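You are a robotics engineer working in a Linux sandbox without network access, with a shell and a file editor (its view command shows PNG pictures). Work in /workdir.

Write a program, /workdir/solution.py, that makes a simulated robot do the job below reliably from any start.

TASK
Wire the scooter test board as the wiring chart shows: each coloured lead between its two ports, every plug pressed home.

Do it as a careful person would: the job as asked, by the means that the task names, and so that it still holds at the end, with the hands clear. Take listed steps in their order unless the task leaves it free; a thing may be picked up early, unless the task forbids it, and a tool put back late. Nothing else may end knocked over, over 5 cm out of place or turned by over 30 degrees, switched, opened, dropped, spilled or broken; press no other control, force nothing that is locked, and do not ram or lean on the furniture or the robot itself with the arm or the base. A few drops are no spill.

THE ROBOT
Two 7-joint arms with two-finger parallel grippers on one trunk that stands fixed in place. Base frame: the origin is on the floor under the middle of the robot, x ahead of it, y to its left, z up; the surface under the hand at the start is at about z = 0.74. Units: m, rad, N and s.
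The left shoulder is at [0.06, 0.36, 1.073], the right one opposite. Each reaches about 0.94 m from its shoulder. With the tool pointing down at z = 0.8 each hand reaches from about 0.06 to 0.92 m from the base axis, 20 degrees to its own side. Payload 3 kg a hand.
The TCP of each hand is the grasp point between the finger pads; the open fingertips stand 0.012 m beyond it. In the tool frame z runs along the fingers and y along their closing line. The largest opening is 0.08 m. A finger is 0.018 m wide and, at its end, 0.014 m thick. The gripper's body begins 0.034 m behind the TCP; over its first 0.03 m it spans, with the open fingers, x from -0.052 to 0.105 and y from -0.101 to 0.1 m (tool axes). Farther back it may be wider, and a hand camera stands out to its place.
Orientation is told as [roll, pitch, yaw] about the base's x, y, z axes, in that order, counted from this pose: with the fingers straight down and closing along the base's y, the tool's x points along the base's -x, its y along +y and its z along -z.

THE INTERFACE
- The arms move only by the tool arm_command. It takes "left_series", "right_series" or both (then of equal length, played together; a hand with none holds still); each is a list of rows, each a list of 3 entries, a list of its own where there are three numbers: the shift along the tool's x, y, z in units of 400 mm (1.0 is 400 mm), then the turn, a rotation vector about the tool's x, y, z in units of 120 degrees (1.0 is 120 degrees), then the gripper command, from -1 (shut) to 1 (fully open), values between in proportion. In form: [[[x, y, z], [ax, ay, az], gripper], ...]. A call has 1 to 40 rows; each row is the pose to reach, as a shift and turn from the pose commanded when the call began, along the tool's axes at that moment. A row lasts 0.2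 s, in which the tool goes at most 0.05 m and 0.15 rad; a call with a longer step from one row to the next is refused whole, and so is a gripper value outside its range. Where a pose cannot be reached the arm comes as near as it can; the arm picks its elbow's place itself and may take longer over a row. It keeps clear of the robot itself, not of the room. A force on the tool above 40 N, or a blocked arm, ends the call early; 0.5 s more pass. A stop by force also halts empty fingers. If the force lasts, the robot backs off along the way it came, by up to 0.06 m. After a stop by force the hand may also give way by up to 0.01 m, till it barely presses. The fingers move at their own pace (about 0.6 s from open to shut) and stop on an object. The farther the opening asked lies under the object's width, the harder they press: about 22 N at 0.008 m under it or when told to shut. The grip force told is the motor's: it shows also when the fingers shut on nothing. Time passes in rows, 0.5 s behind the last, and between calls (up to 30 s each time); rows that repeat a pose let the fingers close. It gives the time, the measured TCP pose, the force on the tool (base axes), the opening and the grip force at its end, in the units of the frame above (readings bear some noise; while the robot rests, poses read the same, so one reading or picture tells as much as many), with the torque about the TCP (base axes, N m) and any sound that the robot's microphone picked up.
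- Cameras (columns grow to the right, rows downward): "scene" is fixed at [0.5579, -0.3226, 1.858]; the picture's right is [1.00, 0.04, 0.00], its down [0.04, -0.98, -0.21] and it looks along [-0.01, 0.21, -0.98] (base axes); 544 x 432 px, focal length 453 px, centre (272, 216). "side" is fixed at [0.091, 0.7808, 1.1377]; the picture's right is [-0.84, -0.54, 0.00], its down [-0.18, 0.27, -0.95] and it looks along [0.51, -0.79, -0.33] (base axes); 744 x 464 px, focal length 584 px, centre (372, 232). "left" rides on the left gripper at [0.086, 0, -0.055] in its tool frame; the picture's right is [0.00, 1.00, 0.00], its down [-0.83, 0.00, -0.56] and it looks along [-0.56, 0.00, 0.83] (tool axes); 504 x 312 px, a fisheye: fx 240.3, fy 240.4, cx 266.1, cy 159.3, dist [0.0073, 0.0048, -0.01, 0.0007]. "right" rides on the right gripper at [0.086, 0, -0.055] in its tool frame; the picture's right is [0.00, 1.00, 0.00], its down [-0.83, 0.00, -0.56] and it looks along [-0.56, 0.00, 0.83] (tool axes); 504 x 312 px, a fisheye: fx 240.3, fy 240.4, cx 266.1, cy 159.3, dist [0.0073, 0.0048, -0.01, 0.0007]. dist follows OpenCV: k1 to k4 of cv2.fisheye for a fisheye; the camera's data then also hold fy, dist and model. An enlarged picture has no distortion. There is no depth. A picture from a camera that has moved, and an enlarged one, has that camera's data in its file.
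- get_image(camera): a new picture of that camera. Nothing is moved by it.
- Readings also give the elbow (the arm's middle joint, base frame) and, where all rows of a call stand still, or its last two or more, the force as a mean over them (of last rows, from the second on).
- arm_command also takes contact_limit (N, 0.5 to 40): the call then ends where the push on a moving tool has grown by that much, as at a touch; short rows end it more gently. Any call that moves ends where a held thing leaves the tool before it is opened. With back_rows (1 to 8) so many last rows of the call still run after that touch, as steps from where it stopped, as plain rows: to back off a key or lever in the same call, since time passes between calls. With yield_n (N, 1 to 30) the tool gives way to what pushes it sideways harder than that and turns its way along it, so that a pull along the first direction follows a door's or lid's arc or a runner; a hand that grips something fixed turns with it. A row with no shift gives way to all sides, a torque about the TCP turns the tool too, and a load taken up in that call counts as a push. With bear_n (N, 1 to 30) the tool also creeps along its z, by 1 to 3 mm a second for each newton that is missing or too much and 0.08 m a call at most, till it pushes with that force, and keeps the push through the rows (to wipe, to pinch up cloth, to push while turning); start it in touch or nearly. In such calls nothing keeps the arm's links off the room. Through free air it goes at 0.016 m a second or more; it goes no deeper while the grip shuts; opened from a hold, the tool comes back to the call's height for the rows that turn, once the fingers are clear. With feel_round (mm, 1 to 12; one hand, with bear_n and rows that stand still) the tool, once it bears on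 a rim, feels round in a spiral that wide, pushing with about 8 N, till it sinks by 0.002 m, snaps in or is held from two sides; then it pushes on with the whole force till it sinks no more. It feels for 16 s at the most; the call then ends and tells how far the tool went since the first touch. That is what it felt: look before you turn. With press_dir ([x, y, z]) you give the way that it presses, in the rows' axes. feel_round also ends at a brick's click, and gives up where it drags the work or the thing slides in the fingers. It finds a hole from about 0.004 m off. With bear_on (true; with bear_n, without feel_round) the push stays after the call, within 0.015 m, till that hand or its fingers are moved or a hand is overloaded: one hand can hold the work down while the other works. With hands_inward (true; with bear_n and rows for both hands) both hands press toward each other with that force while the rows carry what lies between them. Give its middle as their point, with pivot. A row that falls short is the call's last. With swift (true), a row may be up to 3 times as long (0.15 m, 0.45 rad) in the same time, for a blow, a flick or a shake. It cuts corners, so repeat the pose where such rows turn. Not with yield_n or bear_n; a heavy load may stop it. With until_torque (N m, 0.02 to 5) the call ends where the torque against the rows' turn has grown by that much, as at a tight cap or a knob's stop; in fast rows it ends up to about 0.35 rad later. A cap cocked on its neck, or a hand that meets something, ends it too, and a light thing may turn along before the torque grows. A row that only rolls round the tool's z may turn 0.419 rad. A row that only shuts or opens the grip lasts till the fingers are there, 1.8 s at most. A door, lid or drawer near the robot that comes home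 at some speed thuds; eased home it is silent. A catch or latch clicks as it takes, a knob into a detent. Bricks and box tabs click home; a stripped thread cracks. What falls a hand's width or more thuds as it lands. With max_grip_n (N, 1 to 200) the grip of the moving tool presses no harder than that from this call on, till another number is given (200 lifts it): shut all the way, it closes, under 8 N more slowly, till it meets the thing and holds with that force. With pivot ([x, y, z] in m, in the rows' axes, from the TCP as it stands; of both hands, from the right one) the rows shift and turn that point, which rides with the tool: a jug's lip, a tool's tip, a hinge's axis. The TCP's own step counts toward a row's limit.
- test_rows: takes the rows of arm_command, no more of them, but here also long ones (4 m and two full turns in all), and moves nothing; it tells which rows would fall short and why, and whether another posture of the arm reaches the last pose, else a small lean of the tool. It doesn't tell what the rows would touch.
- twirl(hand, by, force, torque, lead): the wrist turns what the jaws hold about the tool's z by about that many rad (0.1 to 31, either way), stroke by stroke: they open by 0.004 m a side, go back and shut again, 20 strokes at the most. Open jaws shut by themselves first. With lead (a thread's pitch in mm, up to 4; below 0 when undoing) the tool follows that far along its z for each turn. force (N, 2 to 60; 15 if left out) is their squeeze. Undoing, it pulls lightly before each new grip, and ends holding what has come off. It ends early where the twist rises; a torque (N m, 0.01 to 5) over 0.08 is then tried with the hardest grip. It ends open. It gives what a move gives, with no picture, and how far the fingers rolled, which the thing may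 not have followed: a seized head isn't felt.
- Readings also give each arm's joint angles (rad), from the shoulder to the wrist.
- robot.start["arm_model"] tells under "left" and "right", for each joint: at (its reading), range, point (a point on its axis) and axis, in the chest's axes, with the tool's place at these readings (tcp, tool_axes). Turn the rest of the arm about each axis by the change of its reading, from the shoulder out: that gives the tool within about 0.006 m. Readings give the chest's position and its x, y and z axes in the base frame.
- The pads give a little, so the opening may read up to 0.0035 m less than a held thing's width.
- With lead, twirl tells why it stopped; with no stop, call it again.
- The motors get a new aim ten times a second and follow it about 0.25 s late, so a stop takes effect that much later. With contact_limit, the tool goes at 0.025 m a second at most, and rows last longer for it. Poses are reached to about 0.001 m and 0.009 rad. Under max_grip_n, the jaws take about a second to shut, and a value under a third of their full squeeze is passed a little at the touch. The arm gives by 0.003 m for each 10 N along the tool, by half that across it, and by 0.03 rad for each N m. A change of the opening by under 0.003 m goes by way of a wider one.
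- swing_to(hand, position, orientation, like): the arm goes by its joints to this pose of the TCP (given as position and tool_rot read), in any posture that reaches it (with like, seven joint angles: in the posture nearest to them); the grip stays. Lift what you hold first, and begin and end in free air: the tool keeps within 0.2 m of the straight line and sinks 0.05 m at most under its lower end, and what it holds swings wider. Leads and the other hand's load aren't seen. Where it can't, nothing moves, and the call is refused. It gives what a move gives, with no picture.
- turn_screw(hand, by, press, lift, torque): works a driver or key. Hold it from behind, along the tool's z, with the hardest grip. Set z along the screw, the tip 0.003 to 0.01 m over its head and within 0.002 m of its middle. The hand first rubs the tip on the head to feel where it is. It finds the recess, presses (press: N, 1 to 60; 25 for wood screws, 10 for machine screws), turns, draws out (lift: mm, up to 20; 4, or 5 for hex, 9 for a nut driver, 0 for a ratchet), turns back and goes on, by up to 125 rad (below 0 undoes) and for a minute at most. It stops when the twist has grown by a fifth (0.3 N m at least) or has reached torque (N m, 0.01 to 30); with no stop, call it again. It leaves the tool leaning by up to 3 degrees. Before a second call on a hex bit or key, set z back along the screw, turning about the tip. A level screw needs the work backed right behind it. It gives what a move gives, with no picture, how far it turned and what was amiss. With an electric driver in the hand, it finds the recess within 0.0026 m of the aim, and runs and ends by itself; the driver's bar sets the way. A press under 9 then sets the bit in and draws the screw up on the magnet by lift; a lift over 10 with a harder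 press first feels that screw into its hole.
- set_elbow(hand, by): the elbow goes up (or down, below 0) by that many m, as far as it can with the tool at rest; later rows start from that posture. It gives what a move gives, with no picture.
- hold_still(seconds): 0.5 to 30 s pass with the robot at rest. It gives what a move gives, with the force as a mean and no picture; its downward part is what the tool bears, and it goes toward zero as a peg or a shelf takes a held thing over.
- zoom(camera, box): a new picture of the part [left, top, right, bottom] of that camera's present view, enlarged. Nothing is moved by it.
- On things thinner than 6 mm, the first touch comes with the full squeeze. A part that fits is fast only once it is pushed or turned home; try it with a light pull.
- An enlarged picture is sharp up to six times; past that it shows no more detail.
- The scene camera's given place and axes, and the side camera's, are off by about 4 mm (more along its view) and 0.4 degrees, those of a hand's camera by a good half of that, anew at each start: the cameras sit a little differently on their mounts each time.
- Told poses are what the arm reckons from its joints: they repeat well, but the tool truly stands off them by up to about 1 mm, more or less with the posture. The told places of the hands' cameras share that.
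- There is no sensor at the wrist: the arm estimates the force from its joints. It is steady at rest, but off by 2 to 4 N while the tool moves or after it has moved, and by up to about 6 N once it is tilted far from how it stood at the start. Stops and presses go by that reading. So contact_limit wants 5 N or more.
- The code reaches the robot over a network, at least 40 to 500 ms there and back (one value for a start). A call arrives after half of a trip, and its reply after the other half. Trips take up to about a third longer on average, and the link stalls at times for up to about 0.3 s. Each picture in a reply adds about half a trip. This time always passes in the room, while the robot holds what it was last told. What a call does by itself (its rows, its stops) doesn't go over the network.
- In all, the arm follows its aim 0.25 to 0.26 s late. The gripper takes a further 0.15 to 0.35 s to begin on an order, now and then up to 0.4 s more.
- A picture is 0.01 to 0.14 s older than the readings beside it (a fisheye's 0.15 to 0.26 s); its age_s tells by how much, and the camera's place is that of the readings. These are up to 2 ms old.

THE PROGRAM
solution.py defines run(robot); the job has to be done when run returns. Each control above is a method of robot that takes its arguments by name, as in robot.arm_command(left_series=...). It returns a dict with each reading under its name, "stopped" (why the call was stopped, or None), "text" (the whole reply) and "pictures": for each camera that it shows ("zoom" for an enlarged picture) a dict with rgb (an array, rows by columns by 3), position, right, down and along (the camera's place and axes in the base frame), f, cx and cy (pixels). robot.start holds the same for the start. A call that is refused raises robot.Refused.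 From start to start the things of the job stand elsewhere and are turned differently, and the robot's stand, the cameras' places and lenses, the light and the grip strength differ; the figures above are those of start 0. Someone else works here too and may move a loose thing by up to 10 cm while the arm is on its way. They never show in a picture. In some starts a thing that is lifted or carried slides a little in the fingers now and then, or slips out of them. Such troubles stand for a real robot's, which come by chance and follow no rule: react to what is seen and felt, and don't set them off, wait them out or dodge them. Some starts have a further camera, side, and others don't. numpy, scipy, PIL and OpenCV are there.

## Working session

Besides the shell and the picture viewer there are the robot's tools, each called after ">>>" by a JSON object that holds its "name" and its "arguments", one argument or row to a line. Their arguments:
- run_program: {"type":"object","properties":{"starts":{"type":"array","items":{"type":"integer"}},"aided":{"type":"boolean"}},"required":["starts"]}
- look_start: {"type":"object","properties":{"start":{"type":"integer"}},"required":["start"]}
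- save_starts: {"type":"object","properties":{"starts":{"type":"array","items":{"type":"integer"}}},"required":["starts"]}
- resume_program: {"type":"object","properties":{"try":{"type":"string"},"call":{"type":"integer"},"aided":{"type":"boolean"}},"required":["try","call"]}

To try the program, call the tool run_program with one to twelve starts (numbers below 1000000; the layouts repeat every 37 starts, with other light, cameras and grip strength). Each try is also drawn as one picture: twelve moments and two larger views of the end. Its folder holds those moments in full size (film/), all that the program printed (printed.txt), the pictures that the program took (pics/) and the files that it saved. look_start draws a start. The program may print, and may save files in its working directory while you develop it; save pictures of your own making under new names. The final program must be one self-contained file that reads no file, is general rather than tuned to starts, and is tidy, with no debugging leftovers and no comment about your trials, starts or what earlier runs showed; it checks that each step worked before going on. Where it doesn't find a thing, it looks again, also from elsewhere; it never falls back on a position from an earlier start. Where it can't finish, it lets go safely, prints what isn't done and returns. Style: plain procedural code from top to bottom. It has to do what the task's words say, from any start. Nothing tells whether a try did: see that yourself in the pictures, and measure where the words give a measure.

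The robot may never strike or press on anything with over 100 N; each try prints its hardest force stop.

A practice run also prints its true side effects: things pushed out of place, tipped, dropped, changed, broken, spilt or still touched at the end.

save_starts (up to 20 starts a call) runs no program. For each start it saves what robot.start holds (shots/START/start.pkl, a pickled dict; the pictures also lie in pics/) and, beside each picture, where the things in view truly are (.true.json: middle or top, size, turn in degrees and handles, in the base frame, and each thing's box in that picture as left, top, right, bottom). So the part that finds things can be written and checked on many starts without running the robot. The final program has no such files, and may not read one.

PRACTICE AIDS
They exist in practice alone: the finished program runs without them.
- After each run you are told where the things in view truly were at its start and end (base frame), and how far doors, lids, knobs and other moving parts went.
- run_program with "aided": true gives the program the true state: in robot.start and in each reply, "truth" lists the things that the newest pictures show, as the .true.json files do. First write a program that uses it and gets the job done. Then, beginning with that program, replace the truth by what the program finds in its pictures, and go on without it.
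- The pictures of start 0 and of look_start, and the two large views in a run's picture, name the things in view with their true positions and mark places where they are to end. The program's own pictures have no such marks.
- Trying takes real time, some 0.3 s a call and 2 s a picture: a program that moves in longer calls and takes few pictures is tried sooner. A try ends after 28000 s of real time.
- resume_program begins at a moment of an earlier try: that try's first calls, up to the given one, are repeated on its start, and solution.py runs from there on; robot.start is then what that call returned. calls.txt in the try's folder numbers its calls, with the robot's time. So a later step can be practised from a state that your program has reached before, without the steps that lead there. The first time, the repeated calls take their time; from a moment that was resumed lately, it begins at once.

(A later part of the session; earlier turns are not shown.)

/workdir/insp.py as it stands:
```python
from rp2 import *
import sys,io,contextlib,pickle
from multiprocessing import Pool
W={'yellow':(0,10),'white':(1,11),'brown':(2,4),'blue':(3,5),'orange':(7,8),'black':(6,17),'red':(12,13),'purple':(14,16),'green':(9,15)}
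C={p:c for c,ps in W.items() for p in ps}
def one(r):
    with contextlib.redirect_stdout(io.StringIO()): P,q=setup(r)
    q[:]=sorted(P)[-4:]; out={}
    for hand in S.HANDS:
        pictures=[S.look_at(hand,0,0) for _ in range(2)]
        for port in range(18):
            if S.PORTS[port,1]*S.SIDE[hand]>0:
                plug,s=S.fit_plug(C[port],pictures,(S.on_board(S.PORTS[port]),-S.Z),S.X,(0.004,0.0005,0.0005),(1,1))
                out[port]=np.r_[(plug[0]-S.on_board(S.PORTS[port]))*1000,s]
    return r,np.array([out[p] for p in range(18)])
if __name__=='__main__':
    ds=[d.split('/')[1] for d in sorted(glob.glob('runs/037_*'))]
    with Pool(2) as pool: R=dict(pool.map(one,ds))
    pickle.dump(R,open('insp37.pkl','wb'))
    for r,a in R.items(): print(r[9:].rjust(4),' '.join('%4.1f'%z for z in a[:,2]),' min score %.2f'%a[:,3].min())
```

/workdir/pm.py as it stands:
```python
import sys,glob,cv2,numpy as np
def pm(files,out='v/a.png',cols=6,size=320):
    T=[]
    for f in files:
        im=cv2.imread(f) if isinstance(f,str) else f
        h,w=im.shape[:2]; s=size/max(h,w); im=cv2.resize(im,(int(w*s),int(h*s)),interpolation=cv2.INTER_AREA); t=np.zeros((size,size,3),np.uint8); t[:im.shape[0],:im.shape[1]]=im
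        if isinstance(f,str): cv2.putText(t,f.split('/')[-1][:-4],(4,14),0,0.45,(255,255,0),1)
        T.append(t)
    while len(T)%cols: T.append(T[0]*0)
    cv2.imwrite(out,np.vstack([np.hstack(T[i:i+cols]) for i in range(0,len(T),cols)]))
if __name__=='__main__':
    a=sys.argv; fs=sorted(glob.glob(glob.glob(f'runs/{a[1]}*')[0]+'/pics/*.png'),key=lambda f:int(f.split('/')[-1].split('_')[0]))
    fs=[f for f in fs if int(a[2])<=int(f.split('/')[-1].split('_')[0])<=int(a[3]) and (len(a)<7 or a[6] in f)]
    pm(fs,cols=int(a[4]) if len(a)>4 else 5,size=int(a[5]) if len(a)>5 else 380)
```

View /workdir/v/a.png

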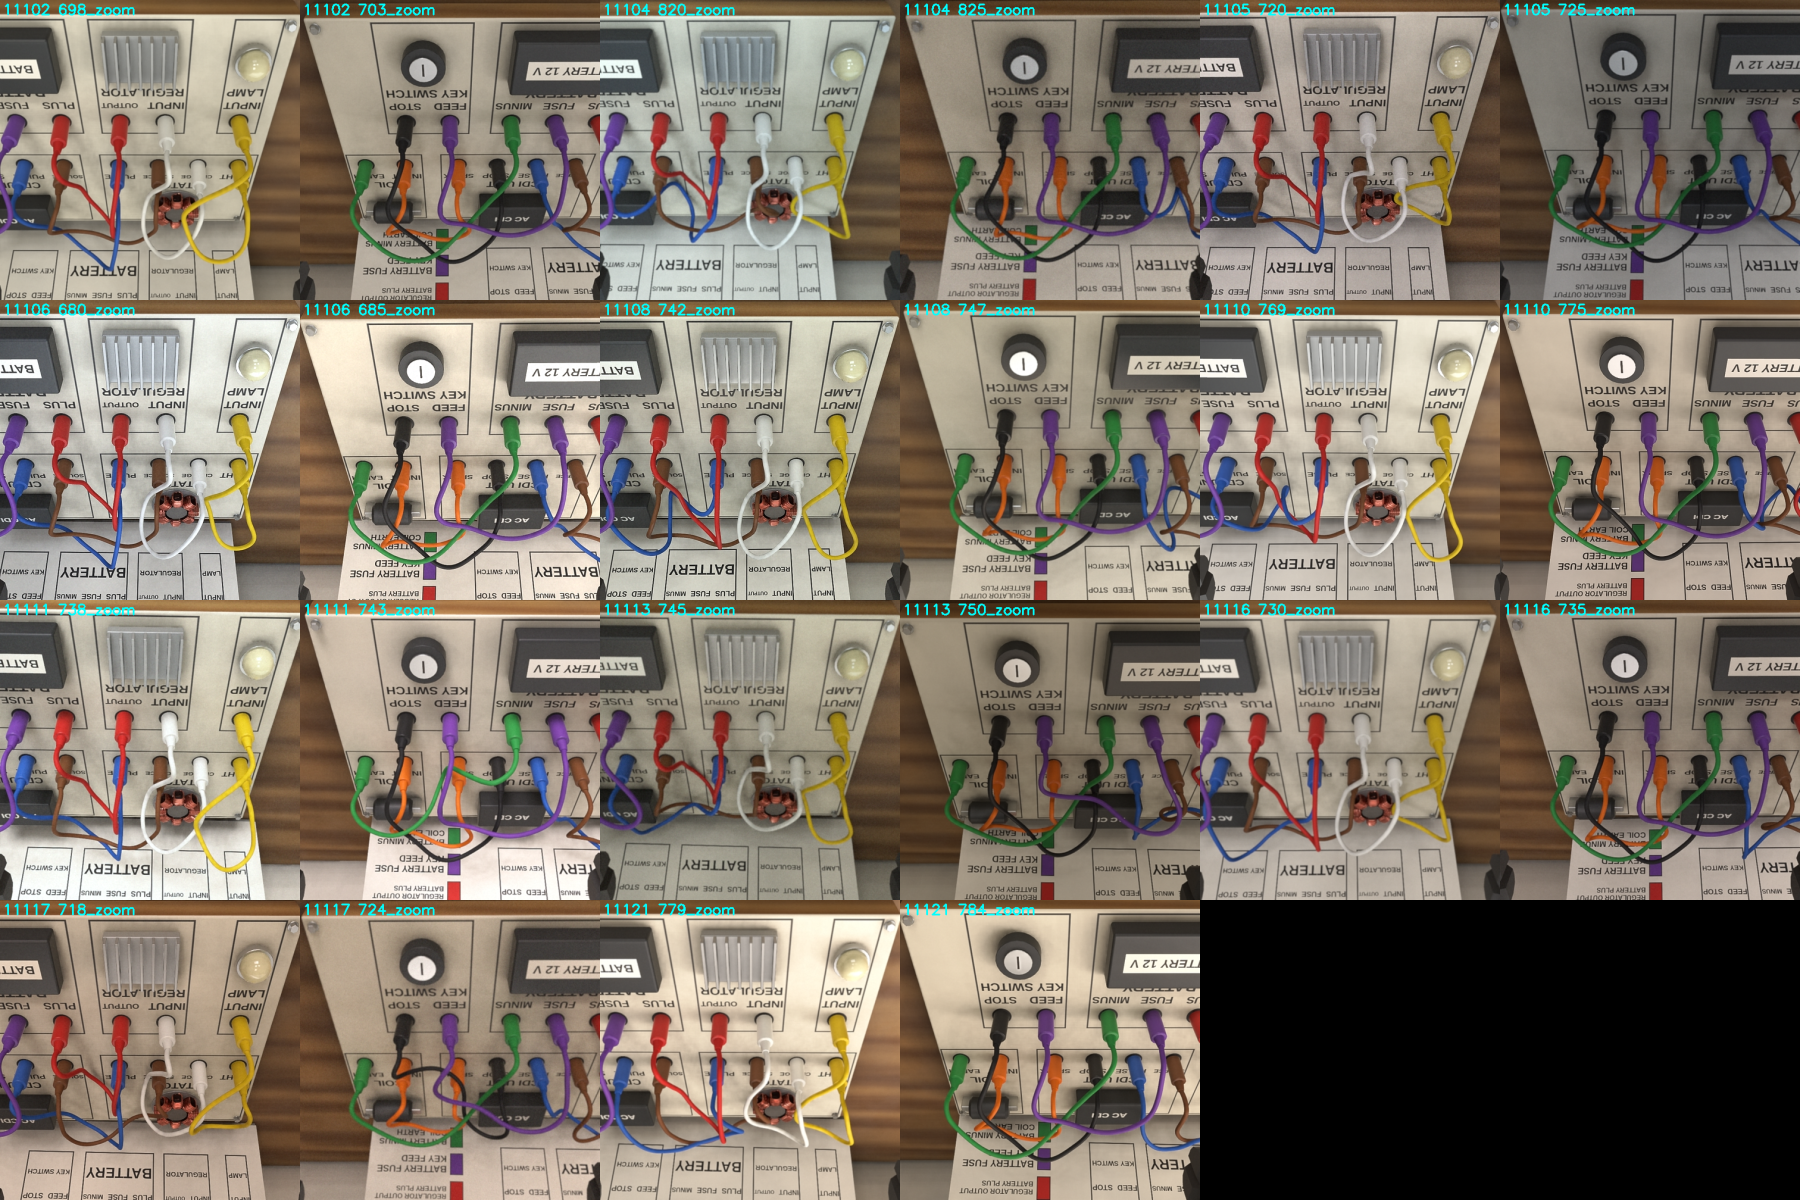

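```bash
cd /workdir; sed -i "s#runs/037_\*#runs/038_*#; s#insp37.pkl#insp38.pkl#" insp.py; timeout 400 python3 insp.py
```

```text
11102 -0.5  0.4 -0.2 -0.4 -0.7 -0.6 -0.8 -1.6 -1.0 -1.6 -0.5 -0.4 -0.6 -0.6 -1.2 -0.9 -1.3 -1.3  min score 0.65
11104 -1.7 -0.0 -1.6 -0.9 -1.2 -1.0 -2.0 -2.1 -2.4 -1.7  0.7 -0.1 -1.6 -1.3 -0.2 -1.4 -2.7 -1.4  min score 0.60
11105 -1.0  1.3 -0.7  0.2 -0.9 -1.4 -1.7 -1.9 -2.0 -1.8  1.3  0.7 -0.4 -0.5 -0.9 -1.0  0.0 -1.4  min score 0.58
11106 -0.6 -0.3 -1.2 -1.3 -1.4 -2.3 -2.4 -0.8 -0.7 -1.7 -0.6 -0.6 -1.0 -0.2  0.1 -1.5 -0.2 -0.4  min score 0.69
11108  1.1  1.2 -0.7  0.9 -0.7 -1.6 -1.4 -0.5 -1.3 -1.6  1.3  0.8 -0.7 -0.2 -1.9 -1.1 -0.3 -1.9  min score 0.67
11110 -1.4  0.3 -0.7 -0.0 -1.6 -1.4 -1.5  0.3 -1.7 -1.7  0.1 -0.1 -1.5 -0.4 -0.5 -0.9 -1.1 -1.0  min score 0.66
11111 -0.4  2.2  0.5 -0.2 -1.2 -0.5 -3.4  0.6 -0.2  0.6 -0.6  0.3 -0.2  0.4 -0.7 -1.1 -0.9 -1.5  min score 0.48
11113 -1.7  0.7 -1.1 -1.1 -0.8 -1.9 -2.0 -2.4 -2.5 -2.3 -0.6  0.8 -1.3 -1.0 -1.1 -0.5 -0.6 -1.3  min score 0.64
11116  0.9 -0.5 -0.7 -0.5 -1.2 -0.8 -0.8  0.9 -1.1 -1.3 -0.6 -0.7 -1.8 -1.1  0.4 -0.2 -1.2 -0.7  min score 0.69
11117 -1.0  0.9 -1.5 -0.4 -1.2 -1.6 -1.8 -1.5 -1.5 -1.7  0.1  1.0 -0.2  0.3 -1.3 -1.5 -0.4 -0.4  min score 0.54
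11121  1.7  0.0 -0.4 -0.4 -0.9  2.7  1.9  1.9  1.7  1.7 -0.2 -0.3 -0.6 -0.8  2.4  2.7  2.1  1.7  min score 0.63
```

```bash
cd /workdir; python3 - <<'E'
import glob,cv2
from pm import pm
ims=[]
for s in (11121,11111):
    fs=sorted(glob.glob(f'runs/038_start{s}/pics/*zoom*.png'),key=lambda f:int(f.split('/')[-1].split('_')[0]))[-4:]
    for f in fs:
        im=cv2.imread(f); cv2.putText(im,f'{s} '+f.split('/')[-1][:-4],(4,24),0,.8,(255,255,0),2); ims.append(im)
pm(ims,cols=4,size=480)
E
head -5 runs/038_start11121/calls.txt; wc -l runs/038_start11121/calls.txt; grep -il "thud" runs/038_*/calls.txt; cut -c1-160 runs/038_start11121/calls.txt | awk '{print $3,$4}' | sort | uniq -c | sort -rn | head; cmp solution.py sol_038.py && cmp solution.py runs/038_start11121/solution.py && echo identical; grep -n "open(\|pickle\|imwrite\|np.save\|np.load\|truth" solution.py
```

```text
1 2.3 s arm_command
2 5.0 s arm_command
3 5.5 s zoom
4 8.6 s arm_command
5 9.1 s zoom
725 runs/038_start11121/calls.txt
    458 s arm_command
    240 s zoom
     17 s hold_still
      9 s swing_to
      1 s set_elbow
identical
```

View /workdir/v/a.png

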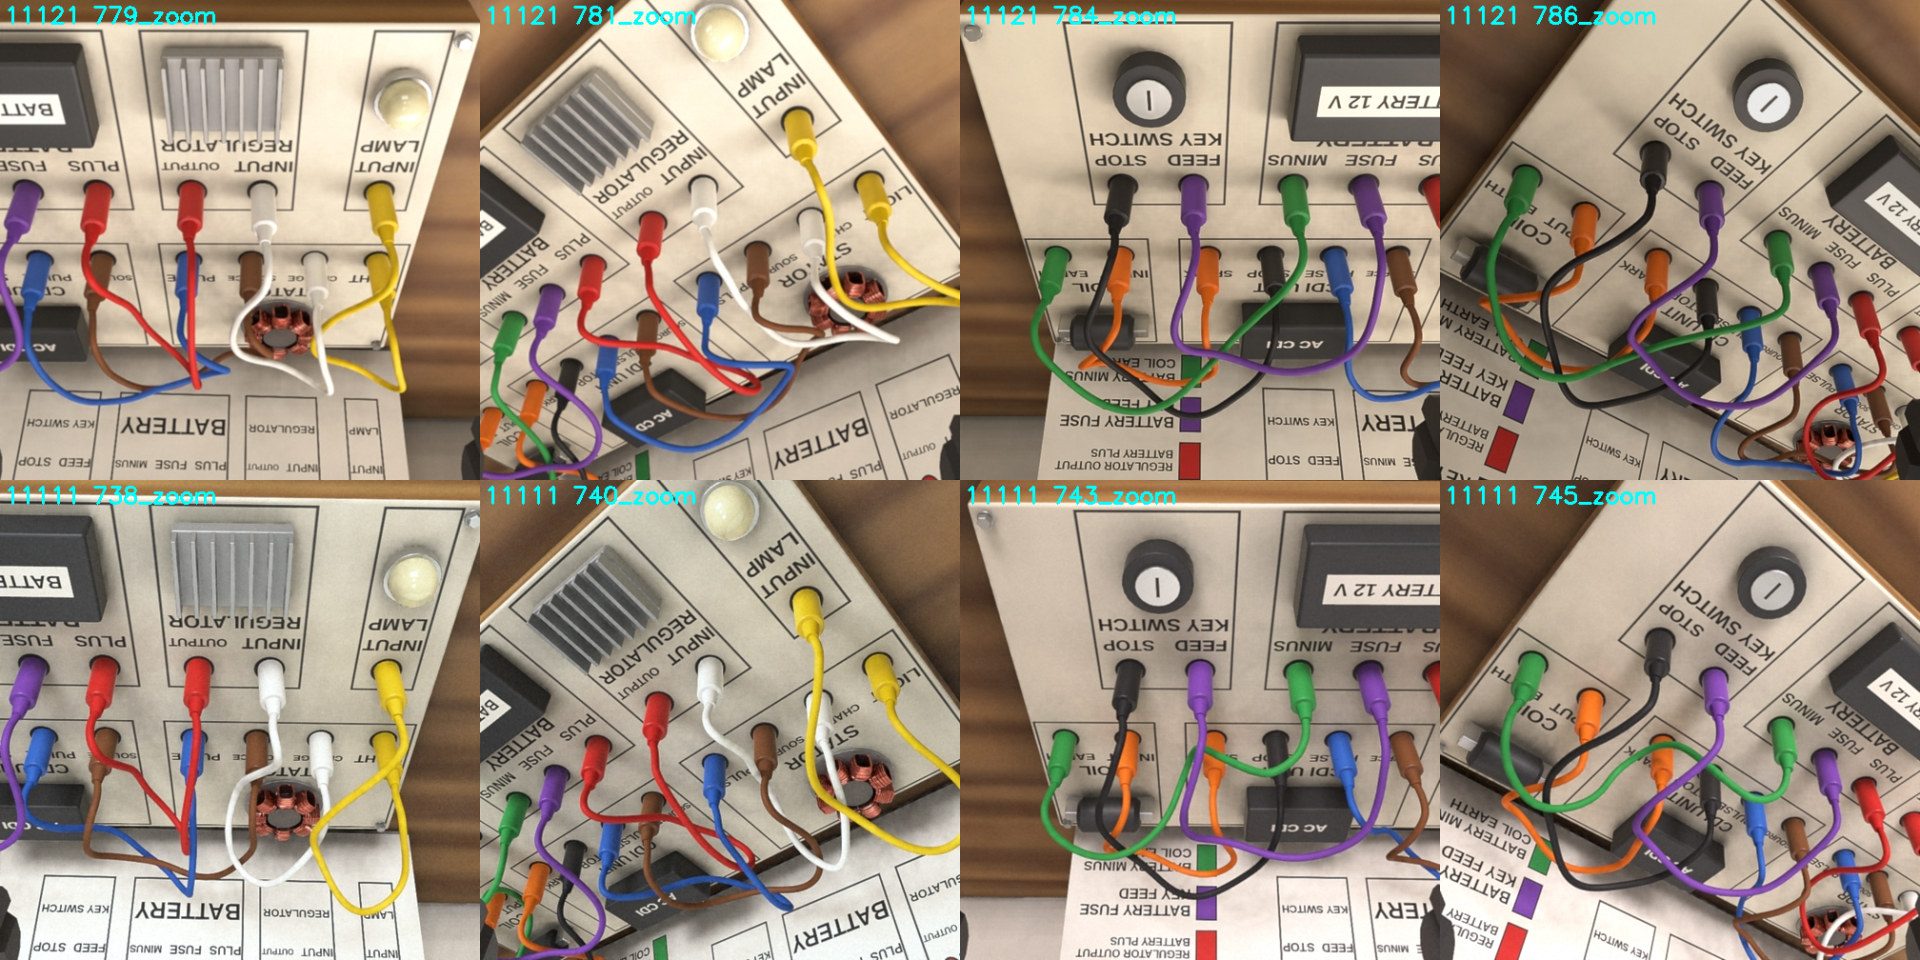

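View /workdir/runs/038_start11121/film.png

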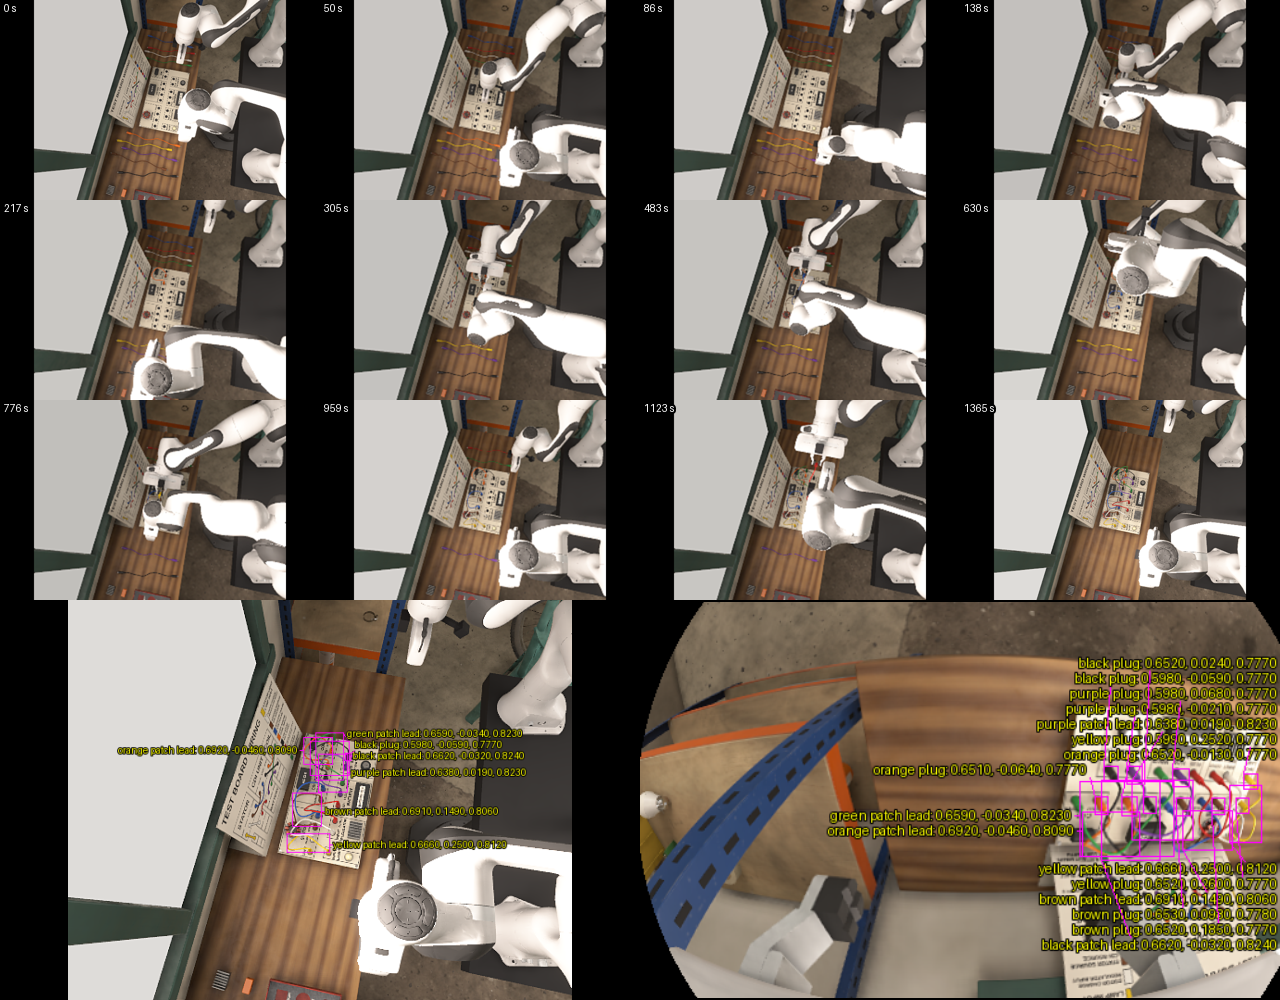

